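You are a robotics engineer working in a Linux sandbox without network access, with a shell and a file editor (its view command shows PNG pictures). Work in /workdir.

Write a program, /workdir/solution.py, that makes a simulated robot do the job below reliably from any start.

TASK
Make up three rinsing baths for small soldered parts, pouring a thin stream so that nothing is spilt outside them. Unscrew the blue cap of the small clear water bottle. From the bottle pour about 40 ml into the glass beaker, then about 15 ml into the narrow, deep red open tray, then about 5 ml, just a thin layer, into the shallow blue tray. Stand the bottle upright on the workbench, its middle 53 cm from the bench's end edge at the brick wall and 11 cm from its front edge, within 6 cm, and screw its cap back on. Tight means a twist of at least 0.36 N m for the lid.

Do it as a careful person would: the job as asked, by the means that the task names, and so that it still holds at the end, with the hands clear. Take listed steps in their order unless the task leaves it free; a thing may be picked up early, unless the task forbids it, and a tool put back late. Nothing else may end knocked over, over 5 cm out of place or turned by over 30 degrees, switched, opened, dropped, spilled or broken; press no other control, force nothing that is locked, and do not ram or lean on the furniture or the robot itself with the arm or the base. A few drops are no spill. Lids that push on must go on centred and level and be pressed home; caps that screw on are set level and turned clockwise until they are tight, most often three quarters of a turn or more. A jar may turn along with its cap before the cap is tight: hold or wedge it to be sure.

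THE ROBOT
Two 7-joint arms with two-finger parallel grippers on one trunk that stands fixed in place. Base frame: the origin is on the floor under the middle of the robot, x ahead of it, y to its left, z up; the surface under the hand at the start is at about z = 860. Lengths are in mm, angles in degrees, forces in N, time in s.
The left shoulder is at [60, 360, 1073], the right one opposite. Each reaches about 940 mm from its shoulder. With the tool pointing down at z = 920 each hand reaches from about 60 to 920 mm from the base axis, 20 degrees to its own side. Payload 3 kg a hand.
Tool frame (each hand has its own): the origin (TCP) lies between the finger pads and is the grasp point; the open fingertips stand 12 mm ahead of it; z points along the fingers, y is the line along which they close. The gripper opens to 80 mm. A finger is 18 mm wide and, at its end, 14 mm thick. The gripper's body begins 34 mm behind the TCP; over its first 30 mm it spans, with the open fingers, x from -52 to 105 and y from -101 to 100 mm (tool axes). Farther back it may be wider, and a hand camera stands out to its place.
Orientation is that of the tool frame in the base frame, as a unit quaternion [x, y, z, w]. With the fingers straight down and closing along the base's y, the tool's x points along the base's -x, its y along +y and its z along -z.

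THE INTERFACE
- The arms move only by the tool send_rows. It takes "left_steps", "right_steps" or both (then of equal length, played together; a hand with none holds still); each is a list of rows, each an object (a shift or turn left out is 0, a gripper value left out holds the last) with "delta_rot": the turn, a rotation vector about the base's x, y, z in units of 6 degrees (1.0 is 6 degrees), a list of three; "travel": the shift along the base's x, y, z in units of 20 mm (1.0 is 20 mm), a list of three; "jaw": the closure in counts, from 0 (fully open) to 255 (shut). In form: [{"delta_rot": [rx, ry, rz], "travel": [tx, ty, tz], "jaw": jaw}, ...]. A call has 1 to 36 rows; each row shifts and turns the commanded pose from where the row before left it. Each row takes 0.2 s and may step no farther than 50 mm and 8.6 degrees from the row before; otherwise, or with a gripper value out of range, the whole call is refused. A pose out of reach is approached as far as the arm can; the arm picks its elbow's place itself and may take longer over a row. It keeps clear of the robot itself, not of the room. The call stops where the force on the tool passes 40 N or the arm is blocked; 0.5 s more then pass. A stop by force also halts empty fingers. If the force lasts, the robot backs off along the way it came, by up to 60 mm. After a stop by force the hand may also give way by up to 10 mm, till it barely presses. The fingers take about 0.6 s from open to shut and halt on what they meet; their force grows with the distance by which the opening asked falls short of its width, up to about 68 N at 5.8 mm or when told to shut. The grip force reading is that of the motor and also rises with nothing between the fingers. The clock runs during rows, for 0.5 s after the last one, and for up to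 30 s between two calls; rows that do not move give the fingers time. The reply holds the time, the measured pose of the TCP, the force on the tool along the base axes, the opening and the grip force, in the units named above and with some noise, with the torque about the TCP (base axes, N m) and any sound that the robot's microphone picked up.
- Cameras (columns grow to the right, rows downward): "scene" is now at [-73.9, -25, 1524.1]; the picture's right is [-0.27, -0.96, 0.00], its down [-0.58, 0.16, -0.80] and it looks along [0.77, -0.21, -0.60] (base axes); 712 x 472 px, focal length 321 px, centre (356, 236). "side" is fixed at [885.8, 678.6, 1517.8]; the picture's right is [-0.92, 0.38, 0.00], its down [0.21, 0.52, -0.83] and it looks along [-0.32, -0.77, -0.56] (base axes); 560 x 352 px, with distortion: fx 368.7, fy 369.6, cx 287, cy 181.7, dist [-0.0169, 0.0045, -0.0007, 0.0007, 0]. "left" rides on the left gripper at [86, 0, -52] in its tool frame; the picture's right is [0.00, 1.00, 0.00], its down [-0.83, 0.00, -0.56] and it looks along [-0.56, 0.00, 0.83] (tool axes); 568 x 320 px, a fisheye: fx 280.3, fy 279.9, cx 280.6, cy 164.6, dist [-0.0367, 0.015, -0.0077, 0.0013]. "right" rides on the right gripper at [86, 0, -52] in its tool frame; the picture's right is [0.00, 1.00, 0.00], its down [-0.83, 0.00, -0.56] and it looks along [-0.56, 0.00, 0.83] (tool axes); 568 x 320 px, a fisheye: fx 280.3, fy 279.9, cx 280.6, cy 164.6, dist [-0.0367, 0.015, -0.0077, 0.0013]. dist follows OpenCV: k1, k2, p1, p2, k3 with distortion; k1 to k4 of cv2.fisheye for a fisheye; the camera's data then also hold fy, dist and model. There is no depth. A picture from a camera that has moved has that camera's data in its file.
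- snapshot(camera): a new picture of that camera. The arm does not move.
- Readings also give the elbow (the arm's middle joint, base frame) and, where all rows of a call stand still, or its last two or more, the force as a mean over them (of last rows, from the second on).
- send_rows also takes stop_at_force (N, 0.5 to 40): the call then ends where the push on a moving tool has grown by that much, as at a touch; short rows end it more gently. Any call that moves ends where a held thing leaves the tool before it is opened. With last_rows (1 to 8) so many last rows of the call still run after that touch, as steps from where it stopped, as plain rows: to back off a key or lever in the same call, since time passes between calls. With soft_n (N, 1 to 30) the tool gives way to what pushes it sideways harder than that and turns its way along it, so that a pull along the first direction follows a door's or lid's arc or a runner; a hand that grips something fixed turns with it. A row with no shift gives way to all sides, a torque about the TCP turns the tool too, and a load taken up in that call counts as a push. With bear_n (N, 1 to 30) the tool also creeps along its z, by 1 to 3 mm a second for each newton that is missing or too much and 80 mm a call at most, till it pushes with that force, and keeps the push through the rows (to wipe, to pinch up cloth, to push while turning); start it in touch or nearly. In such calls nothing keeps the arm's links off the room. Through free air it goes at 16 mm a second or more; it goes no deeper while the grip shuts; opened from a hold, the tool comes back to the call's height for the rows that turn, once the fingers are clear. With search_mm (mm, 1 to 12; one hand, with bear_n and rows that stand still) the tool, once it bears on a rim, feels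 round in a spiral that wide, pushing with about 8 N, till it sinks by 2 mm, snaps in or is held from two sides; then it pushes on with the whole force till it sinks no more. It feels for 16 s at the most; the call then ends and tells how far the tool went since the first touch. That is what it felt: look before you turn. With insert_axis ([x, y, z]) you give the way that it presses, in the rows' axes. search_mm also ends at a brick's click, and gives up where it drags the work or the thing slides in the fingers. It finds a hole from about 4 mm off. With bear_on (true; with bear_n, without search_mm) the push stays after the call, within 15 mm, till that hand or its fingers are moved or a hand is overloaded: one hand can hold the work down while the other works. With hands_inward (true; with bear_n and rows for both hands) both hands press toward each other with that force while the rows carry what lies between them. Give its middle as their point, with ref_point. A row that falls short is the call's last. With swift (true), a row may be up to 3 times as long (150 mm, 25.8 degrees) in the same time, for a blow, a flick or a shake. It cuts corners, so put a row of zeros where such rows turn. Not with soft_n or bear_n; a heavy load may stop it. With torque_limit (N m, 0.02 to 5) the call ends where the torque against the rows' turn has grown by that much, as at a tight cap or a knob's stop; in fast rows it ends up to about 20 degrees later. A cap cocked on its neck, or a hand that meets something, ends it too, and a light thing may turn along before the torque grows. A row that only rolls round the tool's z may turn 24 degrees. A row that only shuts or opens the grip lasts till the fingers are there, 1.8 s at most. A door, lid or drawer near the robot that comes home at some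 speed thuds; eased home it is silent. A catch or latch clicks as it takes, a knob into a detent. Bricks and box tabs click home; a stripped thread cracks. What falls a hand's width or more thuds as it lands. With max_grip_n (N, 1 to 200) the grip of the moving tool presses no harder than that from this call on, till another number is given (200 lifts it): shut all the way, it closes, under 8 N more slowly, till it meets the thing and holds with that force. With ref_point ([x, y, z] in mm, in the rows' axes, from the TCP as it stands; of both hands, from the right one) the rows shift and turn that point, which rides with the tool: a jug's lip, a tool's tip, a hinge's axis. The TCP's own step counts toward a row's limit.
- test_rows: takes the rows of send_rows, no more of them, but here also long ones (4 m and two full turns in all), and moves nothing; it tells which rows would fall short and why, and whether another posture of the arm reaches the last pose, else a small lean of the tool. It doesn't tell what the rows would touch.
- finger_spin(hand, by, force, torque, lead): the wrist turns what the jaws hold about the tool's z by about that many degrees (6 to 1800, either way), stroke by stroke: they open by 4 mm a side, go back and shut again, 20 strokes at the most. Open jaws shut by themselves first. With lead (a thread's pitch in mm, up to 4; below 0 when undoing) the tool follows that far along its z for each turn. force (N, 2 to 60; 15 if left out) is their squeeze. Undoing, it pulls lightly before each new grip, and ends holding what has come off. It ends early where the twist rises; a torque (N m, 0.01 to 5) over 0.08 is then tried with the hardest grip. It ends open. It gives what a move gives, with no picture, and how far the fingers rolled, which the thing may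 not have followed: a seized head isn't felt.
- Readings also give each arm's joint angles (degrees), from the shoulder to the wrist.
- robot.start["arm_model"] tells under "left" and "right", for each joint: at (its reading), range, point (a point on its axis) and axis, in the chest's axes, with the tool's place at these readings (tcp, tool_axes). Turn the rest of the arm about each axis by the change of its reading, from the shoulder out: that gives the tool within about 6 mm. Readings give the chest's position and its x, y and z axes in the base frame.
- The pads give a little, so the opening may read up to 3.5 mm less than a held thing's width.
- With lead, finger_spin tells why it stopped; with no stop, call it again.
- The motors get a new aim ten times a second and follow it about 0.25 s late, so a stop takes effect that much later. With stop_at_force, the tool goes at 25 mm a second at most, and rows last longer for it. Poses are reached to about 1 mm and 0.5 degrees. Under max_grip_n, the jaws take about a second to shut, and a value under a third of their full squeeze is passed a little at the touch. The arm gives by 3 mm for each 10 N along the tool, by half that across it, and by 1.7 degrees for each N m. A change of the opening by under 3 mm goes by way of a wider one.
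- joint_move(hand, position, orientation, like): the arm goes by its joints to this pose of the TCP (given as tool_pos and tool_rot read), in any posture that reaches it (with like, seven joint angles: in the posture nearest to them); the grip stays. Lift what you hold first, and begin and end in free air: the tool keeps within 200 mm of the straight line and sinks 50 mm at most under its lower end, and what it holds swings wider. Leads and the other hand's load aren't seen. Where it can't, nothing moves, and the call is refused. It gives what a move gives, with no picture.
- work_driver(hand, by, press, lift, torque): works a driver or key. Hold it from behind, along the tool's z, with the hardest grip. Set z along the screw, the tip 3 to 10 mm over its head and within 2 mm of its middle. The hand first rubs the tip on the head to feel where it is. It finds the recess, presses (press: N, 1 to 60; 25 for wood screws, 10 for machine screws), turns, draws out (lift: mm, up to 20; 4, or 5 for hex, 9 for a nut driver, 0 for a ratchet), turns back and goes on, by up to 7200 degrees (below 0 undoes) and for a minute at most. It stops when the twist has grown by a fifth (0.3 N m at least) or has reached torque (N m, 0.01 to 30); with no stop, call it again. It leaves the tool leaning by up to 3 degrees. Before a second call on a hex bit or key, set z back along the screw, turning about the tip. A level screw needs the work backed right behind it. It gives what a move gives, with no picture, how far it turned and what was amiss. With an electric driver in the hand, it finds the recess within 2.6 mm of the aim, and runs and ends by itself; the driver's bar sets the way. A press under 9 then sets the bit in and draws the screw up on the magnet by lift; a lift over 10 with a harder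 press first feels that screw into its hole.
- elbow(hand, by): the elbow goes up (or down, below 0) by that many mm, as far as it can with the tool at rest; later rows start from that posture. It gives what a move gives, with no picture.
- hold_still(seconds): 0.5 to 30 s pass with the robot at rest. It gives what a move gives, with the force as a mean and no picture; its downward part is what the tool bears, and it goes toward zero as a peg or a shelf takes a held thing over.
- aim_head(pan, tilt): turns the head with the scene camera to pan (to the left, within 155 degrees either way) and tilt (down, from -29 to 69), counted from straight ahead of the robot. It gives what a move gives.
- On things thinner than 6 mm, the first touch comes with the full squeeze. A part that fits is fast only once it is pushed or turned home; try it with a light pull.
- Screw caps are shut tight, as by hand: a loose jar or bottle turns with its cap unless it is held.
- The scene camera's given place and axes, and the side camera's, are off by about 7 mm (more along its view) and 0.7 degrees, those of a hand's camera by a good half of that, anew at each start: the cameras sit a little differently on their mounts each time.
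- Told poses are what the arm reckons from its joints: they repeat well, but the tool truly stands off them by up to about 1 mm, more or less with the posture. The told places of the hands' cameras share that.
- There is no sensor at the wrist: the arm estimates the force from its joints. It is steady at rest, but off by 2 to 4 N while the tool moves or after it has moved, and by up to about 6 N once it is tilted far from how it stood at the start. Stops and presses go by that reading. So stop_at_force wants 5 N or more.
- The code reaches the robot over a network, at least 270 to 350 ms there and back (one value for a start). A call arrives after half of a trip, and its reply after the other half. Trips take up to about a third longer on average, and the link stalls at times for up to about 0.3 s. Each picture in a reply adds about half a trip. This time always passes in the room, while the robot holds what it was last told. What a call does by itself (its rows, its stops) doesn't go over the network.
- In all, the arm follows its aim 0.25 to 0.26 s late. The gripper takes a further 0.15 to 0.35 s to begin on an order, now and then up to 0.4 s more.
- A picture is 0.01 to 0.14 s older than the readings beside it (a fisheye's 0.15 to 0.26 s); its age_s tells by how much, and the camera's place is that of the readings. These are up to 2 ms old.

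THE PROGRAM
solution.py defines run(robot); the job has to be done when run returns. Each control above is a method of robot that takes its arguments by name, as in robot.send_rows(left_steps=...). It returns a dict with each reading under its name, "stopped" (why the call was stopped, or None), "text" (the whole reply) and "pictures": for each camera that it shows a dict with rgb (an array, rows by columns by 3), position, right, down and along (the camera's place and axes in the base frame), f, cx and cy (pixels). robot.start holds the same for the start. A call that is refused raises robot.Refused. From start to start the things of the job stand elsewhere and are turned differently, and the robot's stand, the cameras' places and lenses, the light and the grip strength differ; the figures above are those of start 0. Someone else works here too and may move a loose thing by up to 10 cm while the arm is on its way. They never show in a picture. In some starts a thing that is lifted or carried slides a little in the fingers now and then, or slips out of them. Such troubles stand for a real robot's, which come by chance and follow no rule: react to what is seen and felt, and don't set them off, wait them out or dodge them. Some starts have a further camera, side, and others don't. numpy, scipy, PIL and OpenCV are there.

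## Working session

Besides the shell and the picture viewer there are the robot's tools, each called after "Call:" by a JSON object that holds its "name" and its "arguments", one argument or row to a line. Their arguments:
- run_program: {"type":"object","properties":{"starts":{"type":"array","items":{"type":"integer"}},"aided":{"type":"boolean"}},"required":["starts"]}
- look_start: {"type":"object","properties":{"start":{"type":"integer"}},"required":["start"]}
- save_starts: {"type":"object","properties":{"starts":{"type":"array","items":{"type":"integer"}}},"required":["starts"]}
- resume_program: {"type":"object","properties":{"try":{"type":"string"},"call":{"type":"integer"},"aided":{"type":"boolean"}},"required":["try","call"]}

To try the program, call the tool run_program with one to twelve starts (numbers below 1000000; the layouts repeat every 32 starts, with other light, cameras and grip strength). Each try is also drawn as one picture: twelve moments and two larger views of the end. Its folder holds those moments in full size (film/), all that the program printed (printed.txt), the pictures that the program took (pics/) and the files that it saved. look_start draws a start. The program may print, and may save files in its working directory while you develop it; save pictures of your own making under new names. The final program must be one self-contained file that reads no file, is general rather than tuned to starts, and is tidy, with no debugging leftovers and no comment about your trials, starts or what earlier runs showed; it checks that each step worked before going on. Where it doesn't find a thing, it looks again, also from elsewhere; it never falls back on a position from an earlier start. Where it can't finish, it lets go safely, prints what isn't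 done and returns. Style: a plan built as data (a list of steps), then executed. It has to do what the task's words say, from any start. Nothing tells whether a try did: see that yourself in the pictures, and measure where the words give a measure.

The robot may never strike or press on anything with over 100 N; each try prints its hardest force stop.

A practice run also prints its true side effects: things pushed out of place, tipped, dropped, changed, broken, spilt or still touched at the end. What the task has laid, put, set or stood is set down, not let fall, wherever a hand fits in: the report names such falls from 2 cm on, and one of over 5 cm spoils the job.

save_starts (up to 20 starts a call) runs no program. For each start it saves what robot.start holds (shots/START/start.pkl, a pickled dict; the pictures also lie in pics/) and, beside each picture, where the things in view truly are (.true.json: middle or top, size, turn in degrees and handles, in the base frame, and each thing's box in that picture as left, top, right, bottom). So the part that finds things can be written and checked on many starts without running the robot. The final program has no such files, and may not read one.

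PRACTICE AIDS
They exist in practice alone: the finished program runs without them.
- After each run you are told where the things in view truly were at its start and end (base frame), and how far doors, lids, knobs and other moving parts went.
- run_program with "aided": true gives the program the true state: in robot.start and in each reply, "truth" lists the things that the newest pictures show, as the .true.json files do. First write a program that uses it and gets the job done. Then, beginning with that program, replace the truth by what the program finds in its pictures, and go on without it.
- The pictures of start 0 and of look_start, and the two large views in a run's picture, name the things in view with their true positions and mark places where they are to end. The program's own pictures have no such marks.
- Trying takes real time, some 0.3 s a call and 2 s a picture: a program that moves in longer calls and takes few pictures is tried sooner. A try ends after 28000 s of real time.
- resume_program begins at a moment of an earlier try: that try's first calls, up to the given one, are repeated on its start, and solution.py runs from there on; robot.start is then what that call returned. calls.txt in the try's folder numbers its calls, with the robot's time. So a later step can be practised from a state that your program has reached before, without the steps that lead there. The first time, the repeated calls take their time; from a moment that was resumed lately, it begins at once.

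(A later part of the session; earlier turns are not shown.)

View /workdir/v/a.png

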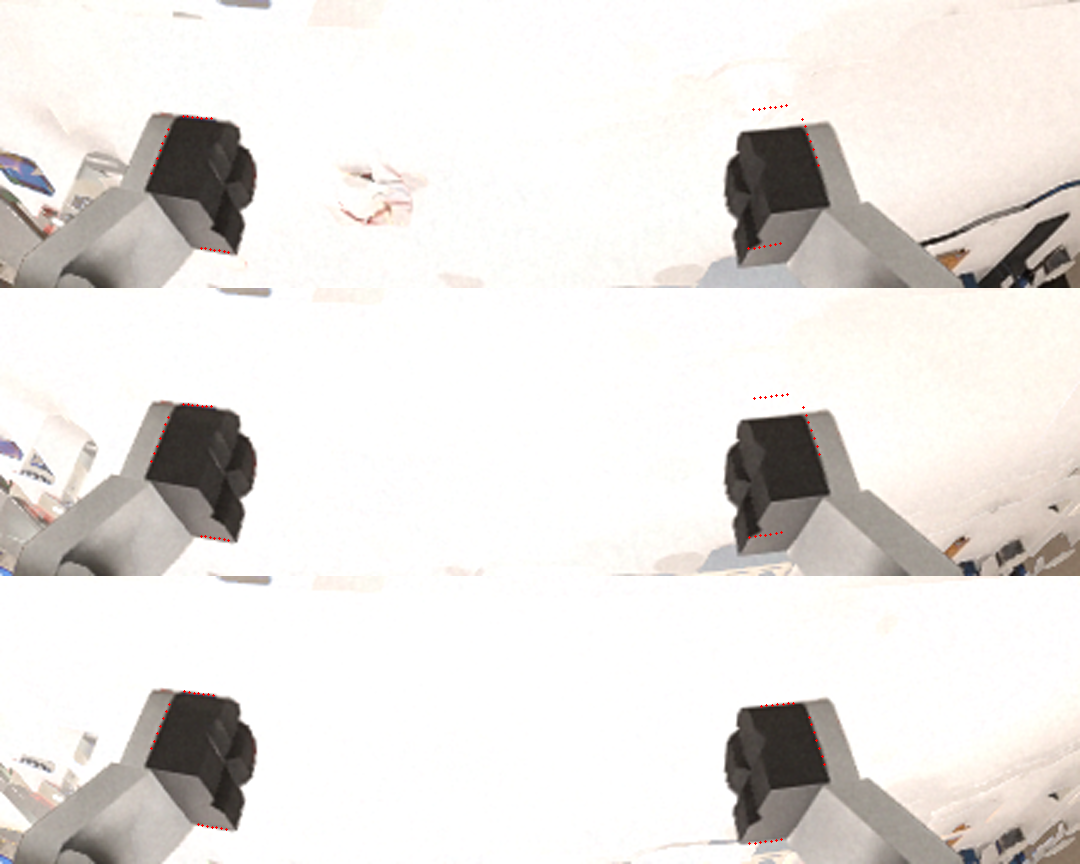

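```bash
cd /workdir; ls; wc -l src/*; cat src/p1_core.py
```

```text
build.py
dev
mont.py
pics
runs
sh.py
shots
solution.py
src
src_bak_024
start0
summ.py
t1.py
v
  289 src/p1_core.py
  478 src/p2_vision.py
  218 src/p3_plan.py
  675 src/p4_job.py
 1660 total
import copy
import math
from collections import Counter, namedtuple
from functools import cached_property

import cv2
import numpy as np
from scipy import ndimage
from scipy.optimize import least_squares
from scipy.spatial.transform import Rotation, Slerp

# ---------------------------------------------------------------- geometry (mm, degrees)

BENCH_Z = 860.0
UP = np.array([0.0, 0.0, 1.0])
LEVEL = np.array([[0.0, 0, 1], [0, -1, 0], [1, 0, 0]])   # fingers ahead, camera on top


class Failed(Exception):
    """A step cannot be finished."""


def unit(v):
    v = np.asarray(v, float)
    return v / np.linalg.norm(v, axis=-1, keepdims=True)


def turn(axis, degrees):
    return Rotation.from_rotvec(unit(axis) * degrees, degrees=True).as_matrix()


def yaw(degrees):
    return turn(UP, degrees)


def pitch(degrees):
    return turn([0, 1, 0], degrees)


def heading(v):
    return math.degrees(math.atan2(v[1], v[0]))


def wrap(degrees, period=360.0):
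    return (degrees + period / 2) % period - period / 2


def on_bench(xy, height=0.0):
    return np.array([xy[0], xy[1], BENCH_Z + height])


def rotation_between(a, b):
    return Rotation.from_matrix(b @ a.T).as_rotvec(degrees=True)


def circle(radius, z=0.0, n=48):
    a = np.linspace(0, 2 * np.pi, n, endpoint=False)
    return np.stack([radius * np.cos(a), radius * np.sin(a), np.full(n, float(z))], -1)


def drum(radius, bottom, top, n=48):
    return np.vstack([circle(radius, bottom, n), circle(radius, top, n)])


def grid(*axes):
    return np.stack(np.meshgrid(*axes, indexing="ij"), -1)


class Pose:
    """Where the tool is and how it is turned: by heading, tilt and roll from LEVEL.

    Tilt 90 points the fingers down. The heading is not wrapped, so it also tells which way
    round the wrist has to go."""

    def __init__(self, place, heading, tilt, roll=0.0):
        self.place = np.asarray(place, float)
        self.angles = np.array([heading, tilt, roll], float)

    @cached_property
    def rot(self):
        return Rotation.from_euler("ZYZ", self.angles, degrees=True).as_matrix() @ LEVEL

    @property
    def height(self):
        return self.place[2] - BENCH_Z

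    def shifted(self, by):
        return Pose(self.place + by, *self.angles)

    def backed(self, mm):
        return self.shifted(-mm * self.rot[:, 2])

    def at_height(self, height):
        return Pose(on_bench(self.place, height), *self.angles)

    def raised_to(self, height):
        return self.at_height(max(height, self.height))

    def turned(self, degrees):
        return Pose(self.place, *(self.angles + (degrees, 0, 0)))

    def carry(self, points):
        """Points of the tool frame in the base frame."""
        return self.place + points @ self.rot.T

    def steps_to(self, other, degrees, mm=np.inf):
        count = math.ceil(max(np.abs(other.angles - self.angles).max() / degrees,
                              np.linalg.norm(other.place - self.place) / mm, 1e-6))
        return [Pose(self.place + s * (other.place - self.place),
                     *(self.angles + s * (other.angles - self.angles)))
                for s in np.arange(1, count + 1) / count]


def in_steps(poses, degrees, mm=np.inf):
    """The poses after the first, with more of them where they are far apart."""
    return [step for a, b in zip(poses, poses[1:]) for step in a.steps_to(b, degrees, mm)]


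def resample(frames, mm, degrees):
    """Frames (place, rot) along a path, at most mm and degrees apart, in pieces of one call each."""
    places = np.array([place for place, _ in frames], float)
    turns = Rotation.from_matrix([rot for _, rot in frames])
    steps = np.maximum(np.linalg.norm(np.diff(places, axis=0), axis=1) / mm,
                       np.degrees((turns[1:] * turns[:-1].inv()).magnitude()) / degrees)
    along = np.r_[0.0, np.cumsum(steps + 1e-6)]
    between = Slerp(along, turns)
    count = math.ceil(along[-1] / 32)
    length = along[-1] / count
    rows = np.arange(math.ceil(length) + (2 if length > 1 else 0))
    speed = np.minimum(1.0, np.minimum(rows + 1, len(rows) - rows) / 3)
    pieces = []
    for k in range(count):
        s = np.minimum((k + np.cumsum(speed) / speed.sum()) * length, along[-1])
        xyz = np.stack([np.interp(s, along, c) for c in places.T], -1)
        pieces.append(list(zip(xyz, between(s).as_matrix())))
    return pieces


# ---------------------------------------------------------------- the robot

class Link:
    """The robot's controls, and the newest value of each reading."""

    def __init__(self, robot):
        self.robot = robot
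        self.now = dict(robot.start)

    def call(self, control, **arguments):
        try:
            reply = getattr(self.robot, control)(**arguments)
        except self.robot.Refused as refusal:
            raise Failed(f"{control} was refused: {refusal}") from refusal
        self.now.update(reply)
        return reply

    def wait(self, seconds):
        self.call("hold_still", seconds=seconds)


class Arm:
    """One arm: its readings, its moves and its camera."""

    def __init__(self, link, name):
        self.link, self.name = link, name
        self.side = 1 if name == "left" else -1
        self.shoulder = np.array(link.now["chest position"]) + link.now["arm_model"][name]["point"][0]
        self.rest = Pose((430, 460 * self.side, 1230), 90 * self.side, 90)
        self.aside = Pose((600, 500 * self.side, 1130), 46 * self.side, 0)    # with the bottle in the hand
        self.aim = self.frame                                  # what the rows start from
        self.at = Pose(self.aim[0], 180 * self.side, 90)       # what the plans start from
        self.mount = np.zeros(4)

    def reading(self, what):
        return np.array(self.link.now[f"{self.name}_{what}"], float)

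    @property
    def frame(self):
        return self.reading("tool_pos"), Rotation.from_quat(self.reading("tool_rot")).as_matrix()

    @property
    def height(self):
        return self.frame[0][2] - BENCH_Z

    @property
    def tilt(self):
        return math.degrees(math.acos(np.clip(self.frame[1][2, 0], -1, 1)))

    @property
    def opening(self):
        return float(self.reading("grip_width"))

    def holds(self, width):
        return abs(self.opening - width) < 3

    def bearing(self, point):
        return heading(np.asarray(point)[:2] - self.shoulder[:2])

    def slack(self, pose):
        """About how many mm of reach the arm has left in this pose."""
        wrist = pose.backed(210).place - self.shoulder
        return 715 + 90 * np.linalg.norm(np.cross(unit(wrist), pose.rot[:, 2])) - np.linalg.norm(wrist)

    def route(self, poses, degrees):
        """The way through these poses in small steps, drawn in wherever it would swing out of reach."""
        steps = []
        for start, end in zip((self.at,) + poses, poses):
            wanted = min(25, self.slack(start), self.slack(end))
            for step in start.steps_to(end, degrees):
                inward = -yaw(self.bearing(step.place))[:, 0]
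                steps.append(step.shifted(1.1 * max(wanted - self.slack(step), 0) * inward))
        return steps

    def rows(self, frames):
        return [{"travel": ((b[0] - a[0]) / 20).tolist(),
                 "delta_rot": (rotation_between(a[1], b[1]) / 6).tolist()}
                for a, b in zip([self.aim] + frames, frames)]

    def can_follow(self, *poses):
        rows = self.rows([(p.place, p.rot) for p in self.route(poses, 20)])
        reply = self.link.call("test_rows", **{f"{self.name}_steps": rows})
        return not any("fall short" in key for key in reply)

    def send(self, frames, opening=None, **options):
        """One call through these frames, the jaws going first. Returns why it stopped, or None."""
        rows = self.rows(frames)
        if opening is not None:
            rows.insert(0, {"jaw": int(round(255 * (1 - opening / 80)))})
        stopped = self.link.call("send_rows", **{f"{self.name}_steps": rows}, **options)["stopped"]
        if stopped or "bear_n" in options:
            self.aim = self.frame
        elif frames:
            self.aim = frames[-1]
            if not self.is_near(self.aim, 12, 5):
                self.aim, stopped = self.frame, "it fell short"
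        return stopped

    def follow(self, *poses, mm=45.0, degrees=8.0, opening=None, **options):
        """Goes along a path. Returns why it was stopped, or None."""
        path = self.route(poses, 5)
        for piece in resample([self.aim] + [(p.place, p.rot) for p in path], mm, degrees):
            stopped = self.send(piece, opening, **options)
            opening = None
            if stopped:
                self.take_stock(*path)
                return stopped
        self.at = poses[-1]
        return None

    def take_stock(self, *path):
        """Goes on from where the tool has got to."""
        place, rot = self.aim = self.frame
        nearest = min((self.at,) + path, key=lambda p: np.linalg.norm(p.rot - rot))
        self.at = Pose(place, *nearest.angles).turned(rotation_between(nearest.rot, rot)[2])

    def is_near(self, frame, mm, degrees):
        place, rot = self.frame
        return np.linalg.norm(place - frame[0]) < mm and np.linalg.norm(rotation_between(rot, frame[1])) < degrees

    def go(self, *poses, **options):
        """Goes along a path through free air, and has to arrive."""
        stopped = self.follow(*poses, **options)
        if stopped:
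            raise Failed(f"the {self.name} arm was stopped on its way: {stopped}")
        if not self.is_near(self.aim, 1.5, 0.6):
            self.aim = self.frame

    def settle(self, pose, mm=1.0, degrees=0.5):
        """Comes closely to a pose that is near."""
        self.at = pose
        for _ in range(3):
            if self.is_near((pose.place, pose.rot), mm, degrees):
                return
            place, rot = self.frame
            self.aim = (pose.place + 0.75 * (place - pose.place), rot)
            self.go(pose, mm=8, degrees=3)

    def lower(self, mm, force=6.0):
        """Goes down till something bears, by so many mm at most. Tells whether it did."""
        return bool(self.follow(self.at.shifted(-mm * UP), mm=3, stop_at_force=force))

    def open(self, opening=80.0):
        self.send([], opening)

    def grip(self, force):
        self.send([], 0.0, max_grip_n=force)
        return self.opening

    def look(self):
        return View(self.link.call("snapshot", camera=self.name)["pictures"][self.name], self.mount)
```

```bash
cd /workdir; cat src/p3_plan.py
```

```text
# ---------------------------------------------------------------- room for the hands

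class Solid:
    """A box with rounded corners that stands on the bench."""

    def __init__(self, xy, angle, length, width, height, radius=0.0):
        self.xy, self.axes = np.asarray(xy)[:2], yaw(angle)[:2, :2]
        self.half = np.array([length, width]) / 2 - radius
        self.top, self.radius = BENCH_Z + height, radius

    def gap(self, points):
        points = points[points[:, 2] < self.top + AMPLE]
        local = np.abs((points[:, :2] - self.xy) @ self.axes) - self.half
        beside = np.linalg.norm(np.maximum(local, 0), axis=1) - self.radius
        return np.hypot(np.maximum(beside, 0), np.maximum(points[:, 2] - self.top, 0)).min(initial=AMPLE)


def shell(*spans):
    """Points on the faces of a box."""
    points = grid(*(np.linspace(a, b, 2 + (b - a) // 18) for a, b in spans)).reshape(-1, 3)
    return points[(points[..., None] == np.array(spans)).any((1, 2))]


SCANT, AMPLE = 7.0, 30.0                       # the least room that will do, and plenty of it
HAND = np.vstack([shell((-10, 10), (-62, -40), (-34, 12)), shell((-10, 10), (40, 62), (-34, 12)),
                  shell((-52, 52), (-101, 101), (-110, -34)), shell((52, 105), (-25, 25), (-80, -34)),
                  *(circle(50, z, 20) for z in range(-260, -110, 20))])
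BOTTLE = np.vstack([circle(np.interp(z, (105, 129), (28, 13)), z, 16)
                    for z in (0, 21, 42, 63, 84, 105, 117, 131, 148)])
SIZES = {"beaker": (80, 80, 95, 40), "red tray": (50, 34, 20), "blue tray": (60, 50, 8),
         "bottle": (56, 56, 151, 28), "cap": (30, 30, 16, 15)}
KEEP_OUT = [                                   # depth from, to; distance from, to; height
    (-150, 60, 84, 176, 90), (-85, 15, 55, 208, 135), (-55, 75, 50, 210, 25),      # the vice
    (265, 485, 205, 375, 20), (280, 420, 400, 510, 28), (275, 330, 575, 650, 4),   # tools and parts
    (400, 480, 560, 760, 35), (360, 480, 790, 930, 200), (300, 480, 1030, 1600, 60),
    (480, 900, -300, 1600, 300),                                                   # the back
]
WORK_ZONE = (15, 410, 15, 1100)
GOAL, GOAL_RADIUS = np.array([110.0, 530.0]), 60.0

GRIP_HEIGHT, CAP_GRIP, TRAVEL = 63.0, 15.5, 215.0   # of the tool: on the bottle, on the cap, on its way
Choice = namedtuple("Choice", "merit pose")


def best_of(choices):
    return max(choices, key=lambda choice: choice.merit, default=Choice(-np.inf, None))


def before(grasp):
    """Where the way in to a grasp on the bottle's side begins."""
    return grasp.backed(95).raised_to(105)


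def above_bottle(xy, grasp_heading, turned=0.0, raised=0.0):
    """The left hand on the cap, clear of the right one that holds the bottle."""
    return Pose(on_bench(xy, CAP_Z + CAP_GRIP + raised), grasp_heading + 180 + turned, 90)


class Workplace:
    """What is known of the bench and the things on it, and where there is room."""

    def __init__(self, bench):
        self.bench = bench
        self.things = {}

    def solids(self, but=None):
        fixed = [Solid(self.bench.point(((a + b) / 2, (c + d) / 2)), self.bench.angle, b - a, d - c, top)
                 for a, b, c, d, top in KEEP_OUT]
        return fixed + [Solid(seen.xy, seen.angle, *SIZES[name])
                        for name, seen in self.things.items() if name != but]

    def room(self, points, but=None, holder=None):
        """How near these points come to anything, also to the hand that holds the standing bottle."""
        solids = self.solids(but)
        if holder:
            solids.append(Solid(holder.at.backed(110).place, holder.at.angles[0], 160, 202, 168, 20))
        return min(solid.gap(points) for solid in solids)

    def side_grasp(self, arm, xy):
        """The best pose in which this arm can take or stand the bottle there."""
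        solids, choices = self.solids("bottle"), []
        for outward in range(25, 90, 6):
            pose = Pose(on_bench(xy, GRIP_HEIGHT), arm.bearing(xy) + arm.side * outward, 0)
            points = np.vstack([p.carry(HAND) for p in [pose] + pose.steps_to(before(pose), 90, 35)])
            room = min(arm.slack(pose), *(solid.gap(points) for solid in solids))
            if room > SCANT:
                choices.append(Choice(room - 0.15 * abs(outward - 31), pose))
        return best_of(choices)

    def top_grasp(self, arm, name, xy, height, holder):
        """The best pose for taking a thing, or putting it down, from above."""
        poses = [Pose(on_bench(xy, height), arm.side * turned, 90) for turned in range(60, 241, 20)]
        rooms = [min(arm.slack(p.shifted(50 * UP)), self.room(p.carry(HAND), name, holder)) for p in poses]
        return best_of(Choice(room - 0.03 * abs(abs(pose.angles[0]) - 180), pose)
                       for pose, room in zip(poses, rooms) if room > SCANT)

    def spot(self, around, radii, merit):
        """The best place near a point of the bench, within the first of the radii that has one."""
        for radius in radii:
            offsets = sorted(grid(np.arange(-4, 5), np.arange(-4, 5)).reshape(-1, 2), key=np.linalg.norm)
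            best, place = -np.inf, None
            for offset in offsets:
                cost, local = 3 * np.linalg.norm(offset), around + offset * radius / 4
                if np.linalg.norm(offset) > 4 or AMPLE - cost < best:
                    break
                if local[0] >= 60:
                    xy = self.bench.point(local)[:2]
                    best, place = max((best, place), (merit(xy) - cost, xy), key=lambda item: item[0])
            if place is not None:
                return place
        raise Failed("there is no free place on the bench")

    def bottle_spot(self, arms, capper, radii=(160, 260)):
        """A place near the goal where these arms can take the bottle, and the capper gets at its top."""
        def merit(xy):
            room = min(self.room(on_bench(xy) + BOTTLE, "bottle"),
                       capper.slack(above_bottle(xy, 0, raised=45)))
            if room < SCANT:
                return -np.inf
            return min(room, *(self.side_grasp(arm, xy).merit for arm in arms))
        return self.spot(GOAL, radii, merit)

    def cap_spot(self, arm, holder):
        """A place for the cap that is out of the way of the pouring."""
        def merit(xy):
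            apart = min(np.linalg.norm(xy - seen.xy) for name, seen in self.things.items() if name != "cap")
            return min(self.top_grasp(arm, "cap", xy, CAP_GRIP, holder).merit, (apart - 60) / 4)
        return self.spot(np.array([70.0, 850.0]), (200, 320), merit)

    def gauge_poses(self, arm):
        """Poses in which the held bottle's water is seen against bare bench, the best first."""
        choices = []
        for local in grid((10, -30, 50), GOAL[1] + arm.side * np.arange(60, 330, 40)).reshape(-1, 2):
            place = self.bench.point(local, TRAVEL)
            pose = Pose(place, arm.bearing(place) + 31 * arm.side, 0)
            behind = on_bench(pose.backed(-200).place) + np.vstack([circle(r, n=16) for r in (10, 40)])
            choices.append(Choice(self.room(behind, "bottle") - 0.02 * abs(place[0] - 620)
                                  - 0.02 * abs(place[1] - 170 * arm.side), pose))
        return [choice.pose for choice in sorted(choices, key=lambda choice: -choice.merit)]


# ---------------------------------------------------------------- pouring

ROW_TIME, CALL_GAP = 0.2, 0.9            # s: of a row, and from one call's last row to the next call
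KEPT_LEVEL, ML_PER_DEGREE = 90.0, 8.65   # what the bottle keeps lying level, and less for each degree more
DRAIN_TIME, SPARE = 3.4, 4.0             # s in which the excess runs off; ml of it left when tipping back
ML_PER_MM, EMPTY_LEVEL, GAUGE_DOUBT = 2.206, 1.75, 0.5
MOUTH_RADIUS = 11.5


def tilt_keeping(volume):
    return 90 + (KEPT_LEVEL - volume) / ML_PER_DEGREE


def drained(volume, tilts):
    """What is left in the bottle after these tilts, each held for one row."""
    for tilt in tilts:
        volume -= max(tilt - tilt_keeping(volume), 0) * ML_PER_DEGREE * -math.expm1(-ROW_TIME / DRAIN_TIME)
    return volume


def readiness_shown(volume, tilts, poured, expected):
    """How many ml fuller than it was the bottle has behaved, if so much ran out in these tilts."""
    expected, doubt = (0.0, 4.0) if expected is None else (expected, 1.3)
    extras = expected + np.arange(-15, 15, 0.2)
    flows = np.array([volume + extra - drained(volume + extra, tilts) for extra in extras])
    return float(extras[np.hypot((flows - poured) / GAUGE_DOUBT, (extras - expected) / doubt).argmin()])


def tipping(volume, amount, flow):
    """Tilts, row by row, that start a stream and keep it at this flow till the last tilt is reached."""
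    last = tilt_keeping(volume - amount - SPARE)
    tilts = [tilt_keeping(volume) - 2.5]
    while tilts[-1] < last:
        tilts.append(min(tilts[-1] + 0.5, tilt_keeping(drained(volume, tilts) - flow * DRAIN_TIME), last))
    return tilts


class Spout:
    """The held bottle with its lip over a bath, at any tilt."""

    def __init__(self, arm, ring, bath, xy, volume, heading, roll):
        self.arm, self.heading, self.roll = arm, heading, roll
        self.foot = ring - (RING_Z, 0, 0)
        self.xy = xy - bath.lead * yaw(heading)[:2, 0]
        self.onset = tilt_keeping(volume)
        self.height = max(bath.lip_height, 25 + LIP_Z * math.cos(math.radians(self.onset)))

    def pose(self, tilt, height=None, shift=(0, 0), roll=None):
        """At a given height of the lip, else as low as the bottle's foot allows."""
        if height is None:
            height = self.height + 200 * max(np.diff(np.cos(np.radians([self.onset, tilt])))[0], 0)
        pose = Pose((0, 0, 0), self.heading, tilt, self.roll if roll is None else roll)
        lip = pose.carry(self.foot + (LIP_Z, 0, 0)) + MOUTH_RADIUS * yaw(self.heading) @ pitch(tilt)[:, 0]
        return pose.shifted(on_bench(self.xy + yaw(self.heading)[:2, :2] @ shift, height) - lip)

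    def high(self):
        return self.pose(50, 255)

    def lookouts(self):
        """Poses from which the bath is seen beside the bottle."""
        pairs = [[self.pose(50, 255, (-back, side * aside), roll=0) for side in (-1, 1)]
                 for back, aside in ((70, 125), (130, 200))]
        return [pose for pair in pairs for pose in sorted(pair, key=self.arm.slack, reverse=True)]

    def way_down(self):
        return [self.high()] + [self.pose(tilt) for tilt in (CHECK_TILT, self.onset - 2.5, self.onset + 5)]

    def swept(self):
        """Points of the hand and the bottle on the way down."""
        body = np.vstack([HAND, self.foot + BOTTLE @ LEVEL])
        return np.vstack([pose.carry(body) for pose in in_steps(self.way_down(), 8, 40)])


Bath = namedtuple("Bath", "name amount flow lip_height lead")     # ml, ml/s, mm, mm before its middle
CHECK_TILT = 65.0
```

```bash
cd /workdir; sed -n 1,340p src/p4_job.py
```

```text
# ---------------------------------------------------------------- the job

BOTTLE_FORCE, CAP_FORCE = 50.0, 55.0
TIGHT = 0.7                                            # N m, with the wrist's own friction
BOTTLE_WIDTH, CAP_WIDTH = 54.5, 28.7                   # as the opening reads
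SIGHT = np.array([[0.9, 0, 0.43], [0, 1, 0], [-0.43, 0, 0.9]])   # across and along the view of the held ring
PLAY = np.array([0.3, 2.0, 2.5])                       # how far the ring may shift in each of these ways
STROKE = 88.0
SURE = 5.0                                             # the most doubt in a place that is acted on


class Job:
    """The steps of the job, and the state that they hand on to each other."""

    def __init__(self, robot):
        self.link = Link(robot)
        self.left, self.right = self.arms = Arm(self.link, "left"), Arm(self.link, "right")
        self.place = None
        self.capped = True
        self.cap_held = False
        self.holder = None                             # the arm that has the bottle
        self.ring = np.array([RING_Z - GRIP_HEIGHT, 0, 0])   # in the holder's tool frame
        self.gripped = self.ring                       # where the ring was when the grip was new
        self.lean = 0.0                                # of the bottle in the fingers, in degrees
        self.volume = None
        self.gauged = False                            # the volume is read, not reckoned
        self.gauge_poses = []
        self.gauge_offset = {arm: 0.0 for arm in self.arms}
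        self.readiness = None                          # ml more than reckoned that this grip lets flow
        self.volume_before = {}
        self.hidden = Counter()                        # how often the bottle has hidden a bath

    # ---- finding things

    def note(self, view, wanted=None):
        """Takes in what a picture shows. Tells whether the wanted thing is in it."""
        things, found = self.place.things, False
        if self.holder and np.linalg.norm(view.tool[0] - self.holder.frame[0]) < 5:
            bottle = self.ring + (BOTTLE - RING_Z * UP) @ LEVEL
            view = view.without(bottle[BOTTLE[:, 2] <= RING_Z], bottle[BOTTLE[:, 2] > RING_Z - 1])
        names = ["beaker", "red tray", "blue tray"]
        names += ["bottle"] * (self.holder is None) + ["cap"] * (not self.capped and not self.cap_held)
        for name in names:
            seen, known = find_thing(view, name, self.place.bench, WORK_ZONE), things.get(name)
            if name == wanted == "bottle" and known and not seen:
                seen = find_neck(view, known.xy)
            if not seen:
                continue
            sure = name == wanted and seen.doubt < SURE
            if (sure or not known or seen.doubt < known.doubt
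                    or seen.doubt < 3 and np.linalg.norm(seen.xy - known.xy) > 20):
                things[name] = seen
            found |= sure
        return found

    def search(self, name):
        """Looks for a thing at one spot after another with a free hand, beginning where it seemed to be."""
        bench, near = self.place.bench, GOAL
        spots = list(grid((120, 300), np.arange(150, 1001, 170)).reshape(-1, 2))
        followed = []
        while spots:
            hint = self.place.things.pop(name, None)
            if hint and all(np.linalg.norm(hint.xy - xy) > 40 for xy in followed):
                followed.append(hint.xy)
                near = bench.local(hint.xy)
                spots.append(near)
            spots.sort(key=lambda spot: -np.linalg.norm(spot - near))
            target = bench.point(spots.pop(), 240)
            arm = max((a for a in self.arms if a is not self.holder), key=lambda a: a.side * target[1])
            bearing = arm.bearing(target)
            pose = Pose(target - 170 * yaw(bearing)[:, 0], bearing + 180 * arm.side, 105)
            self.make_way(arm)
            crowded = self.holder and np.linalg.norm(pose.place - self.holder.at.place) < 270
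            if arm.slack(pose) > SCANT and not crowded:
                arm.go(*self.way_out(arm), pose)
                if self.note(arm.look(), name):
                    return
        raise Failed(f"the {name} was not found")

    def where(self, name):
        known = self.place.things.get(name)
        if not known or known.doubt >= SURE:
            self.search(name)
        return self.place.things[name].xy

    def survey(self):
        """Finds the bench, the cameras' true places on the hands, and the things."""
        pictures = {arm: [self.link.robot.start["pictures"][arm.name]] for arm in self.arms}

        def look_from(arm, place):
            arm.go(Pose(place, 180 * arm.side, 90))
            pictures[arm].append(arm.look().picture)

        def views():
            return [View(picture, arm.mount) for arm in self.arms for picture in pictures[arm]]

        for x in (400, 480, None):
            bench = find_bench(views())
            if bench:
                break
            if x is None:
                raise Failed("the bench was not found")
            for arm in self.arms:
                look_from(arm, (x, 260 * arm.side, 1200))
        for arm, near, far in ((self.left, 900, 720), (self.right, 430, 300)):
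            self.make_way(arm)
            look_from(arm, bench.point((-144, near), 190))
            look_from(arm, bench.point((50, far), 270))
            for shift in (70, -70, None):
                mount = find_mount(pictures[arm])
                if mount is not None:
                    arm.mount = mount
                if mount is not None or shift is None:
                    break
                look_from(arm, bench.point((-160, near + shift), TRAVEL))
        self.place = Workplace(find_bench(views()) or bench)
        for view in views():
            self.note(view)
        for name in ("bottle", "beaker", "red tray", "blue tray"):
            self.where(name)

    # ---- moving about

    def withdraw(self, arm):
        """Takes a hand that does not hold the bottle away to its place of rest."""
        if arm.at is not arm.rest:
            arm.go(*self.way_out(arm), arm.rest)

    def way_out(self, arm):
        """Back from whatever is between the open fingers, and up."""
        at = arm.at
        if at.angles[1] < 45 and at.height < TRAVEL - 15:
            bottle = self.place.things.get("bottle")
            if bottle and np.linalg.norm(at.place[:2] - bottle.xy) < 40:
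                return [before(at), before(at).raised_to(TRAVEL)]
        return [at.raised_to(TRAVEL - 15)]

    def make_way(self, arm):
        """Takes the other hand out of this one's way, unless it holds the bottle on the bench."""
        other = self.left if arm is self.right else self.right
        if other is not self.holder:
            if other.at.height < 320:
                self.withdraw(other)
        elif "bottle" not in self.place.things and other.at is not other.aside:
            other.go(other.at.raised_to(TRAVEL), other.aside, mm=35, degrees=6)

    # ---- handling the bottle

    def hold(self, arm):
        """Gets the bottle into this hand."""
        if self.holder is arm:
            return
        if self.holder:
            self.stand(self.place.bottle_spot(self.arms, self.left))
            self.release()
        for _ in range(6):
            grasp = self.place.side_grasp(arm, self.where("bottle")).pose
            if grasp is None:
                self.fetch(self.place.bottle_spot([arm], self.left))
            elif self.close_in(arm, grasp):
                return
        raise Failed("the bottle could not be taken")

    def close_in(self, arm, grasp):
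        """Goes to the bottle, looking at it on the way, and grips it if it is still there."""
        self.make_way(arm)
        path = self.way_out(arm)
        for height in (TRAVEL, before(grasp).height):
            arm.go(*path, before(grasp).at_height(height), opening=80 if arm.opening < 78 else None)
            path = []
            if not self.note(arm.look(), "bottle"):
                self.search("bottle")
                return False
            shift = self.where("bottle") - grasp.place[:2]
            if np.linalg.norm(shift) > 12:
                return False
            if height == TRAVEL:
                grasp = grasp.shifted((*shift, 0))
        arm.go(grasp.backed(12), mm=20)
        ring = find_ring(arm.look(), on_bench(grasp.place, RING_Z), UP, 9)
        if ring is None:
            arm.go(*self.way_out(arm))
            self.search("bottle")
            return False
        arm.settle(Pose(on_bench(ring, GRIP_HEIGHT), *grasp.angles))
        return self.shut_on_bottle(arm)

    def shut_on_bottle(self, arm):
        """Grips the bottle that stands between the open fingers. Tells whether it is there."""
        self.holder = None
        arm.grip(BOTTLE_FORCE)
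        if not arm.holds(BOTTLE_WIDTH):
            arm.open()
            return False
        self.holder, self.gauge_poses, self.readiness = arm, [], None
        self.ring = self.gripped = np.array([RING_Z - arm.height, 0, 0])
        self.place.things["bottle"] = Sighting(arm.frame[0][:2], 0.0, 1.0)
        view = arm.look()
        self.lean = math.degrees(math.asin(view.tool[1][2, 2]))
        if self.find_held(view):
            self.gripped = self.ring
        self.capped = shows_cap(view, self.ring, 10)
        return True

    def find_held(self, view):
        """Finds the bottle's ring in the holding hand's picture. Tells whether it did."""
        place, rot = view.tool
        for lower, spread in ((0, 4), (0, 14), (24, 14)):
            ring = find_ring(view, place + rot @ (self.ring - (lower, 0, 0)), rot[:, 0], spread)
            if ring is not None:
                self.ring = (ring - place) @ rot
                return True
        return False

    def has_slid(self, view, share=1.0):
        found = self.find_held(view)
        return not found or (np.abs(SIGHT @ (self.ring - self.gripped)) > share * PLAY).any()

    def check_bottle(self):
        if not self.holder.holds(BOTTLE_WIDTH):
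            raise Failed("the bottle is not between the fingers")

    def lift(self):
        """Raises the bottle straight up from the bench, and checks that it has come along."""
        if "bottle" in self.place.things:
            self.holder.go(self.holder.at.raised_to(TRAVEL))
        self.check_bottle()
        self.place.things.pop("bottle", None)

    def stand(self, xy):
        """Stands the held bottle there, and keeps hold of it."""
        arm = self.holder
        grasp = self.place.side_grasp(arm, xy).pose
        self.lift()
        arm.go(arm.at.raised_to(TRAVEL), grasp.at_height(TRAVEL))
        room = 10 if self.find_held(arm.look()) else 70
        self.check_bottle()
        arm.go(grasp.at_height(RING_Z - self.ring[0] + room), mm=30)
        self.place.things["bottle"] = Sighting(arm.at.carry(self.ring)[:2], 0.0, 1.0)
        if not arm.lower(room + 10):
            raise Failed("the bottle did not meet the bench")

    def release(self):
        arm, self.holder = self.holder, None
        arm.open(62)
        arm.open()
        arm.go(*self.way_out(arm), mm=30)

    def regrip(self):
        """Stands a bottle that has slid in the fingers, so that it can be taken afresh."""
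        arm = self.holder
        self.stand(self.place.bottle_spot([arm], self.left))
        self.release()
        self.hold(arm)

    def reach_down(self, name, height, arms):
        """Brings an open hand down round a thing's top, looking at it on the way."""
        for _ in range(4):
            xy = self.where(name)
            arm = max(arms, key=lambda a: a.slack(Pose(on_bench(xy, height), 0, 90)))
            pose = self.place.top_grasp(arm, name, xy, height, self.holder).pose
            if pose is None:
                raise Failed(f"no hand gets at the {name}")
            self.make_way(arm)
            arm.go(*self.way_out(arm), pose.raised_to(TRAVEL - 15), pose.shifted(50 * UP), opening=60)
            if not self.note(arm.look(), name):
                self.search(name)
            elif np.linalg.norm(self.where(name) - xy) < 10:
                pose = Pose(on_bench(self.where(name), height), *pose.angles)
                arm.go(pose.shifted(25 * UP), pose, mm=15)
                arm.settle(pose)
                return arm
        raise Failed(f"the {name} could not be reached")

    def fetch(self, xy):
        """Takes the bottle by its top from where no hand gets at its side, and stands it there."""
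        arm = self.reach_down("bottle", 148, self.arms)
        if arm.grip(CAP_FORCE) < 20:
            raise Failed("the bottle's top was missed")
        way = np.vstack([on_bench(point) + BOTTLE for point in np.linspace(self.where("bottle"), xy, 20)])
        rise = next((h for h in (25, 45) if self.place.room(way + (h - 10) * UP, "bottle") > 10), 120)
        arm.go(arm.at.shifted(rise * UP), mm=20)
        if arm.opening < 20:
            raise Failed("the bottle did not come up with the hand")
        end = Pose(on_bench(xy, 148), *arm.at.angles)
        arm.go(end.shifted(rise * UP), end.shifted(16 * UP), mm=20)
        self.place.things["bottle"] = Sighting(xy, 0.0, 3.0)
        if not arm.lower(24):
            raise Failed("the bottle did not meet the bench")
        arm.open()

    def take_bottle(self):
        """Ends with the right hand holding the bottle on the bench, where the left one gets at its cap."""
        self.hold(self.right)
        standing = self.place.things.get("bottle")
        if not standing or self.cap_reach(standing.xy) < 20:
            self.stand(self.place.bottle_spot([self.right], self.left))
            if self.has_slid(self.right.look()):
                self.release()
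                self.hold(self.right)

    # ---- the cap

    def cap_reach(self, xy):
        return self.left.slack(above_bottle(xy, 0, raised=45))

    def on_cap(self, turned, raised=0.0):
        place, rot = self.right.frame
        return above_bottle(place + rot @ (self.ring * (1, 0, 1)), self.right.at.angles[0], turned, raised)

    def come_over_bottle(self, turned, **options):
        over = self.on_cap(turned, 45)
        self.left.go(self.left.at.raised_to(TRAVEL - 15), over.shifted((-50, 100, 50)), over, **options)

    def come_round_cap(self, turned):
        self.come_over_bottle(turned, opening=44)
        self.left.go(self.on_cap(turned), mm=15)

    def turn_cap_hand(self, degrees, opening=None):
        self.left.go(self.left.at.turned(degrees), degrees=16, swift=True, opening=opening)

    def grip_cap(self):
        self.left.grip(CAP_FORCE)
        self.check_cap()

    def check_cap(self):
        if not self.left.holds(CAP_WIDTH):
            raise Failed("the cap is not between the fingers")

    def unscrew(self):
        if not self.capped:
            return
        arm = self.left
        self.come_round_cap(-STROKE / 2)
        for stroke in range(1, 13):
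            self.grip_cap()
            self.turn_cap_hand(STROKE)
            seated = arm.at
```

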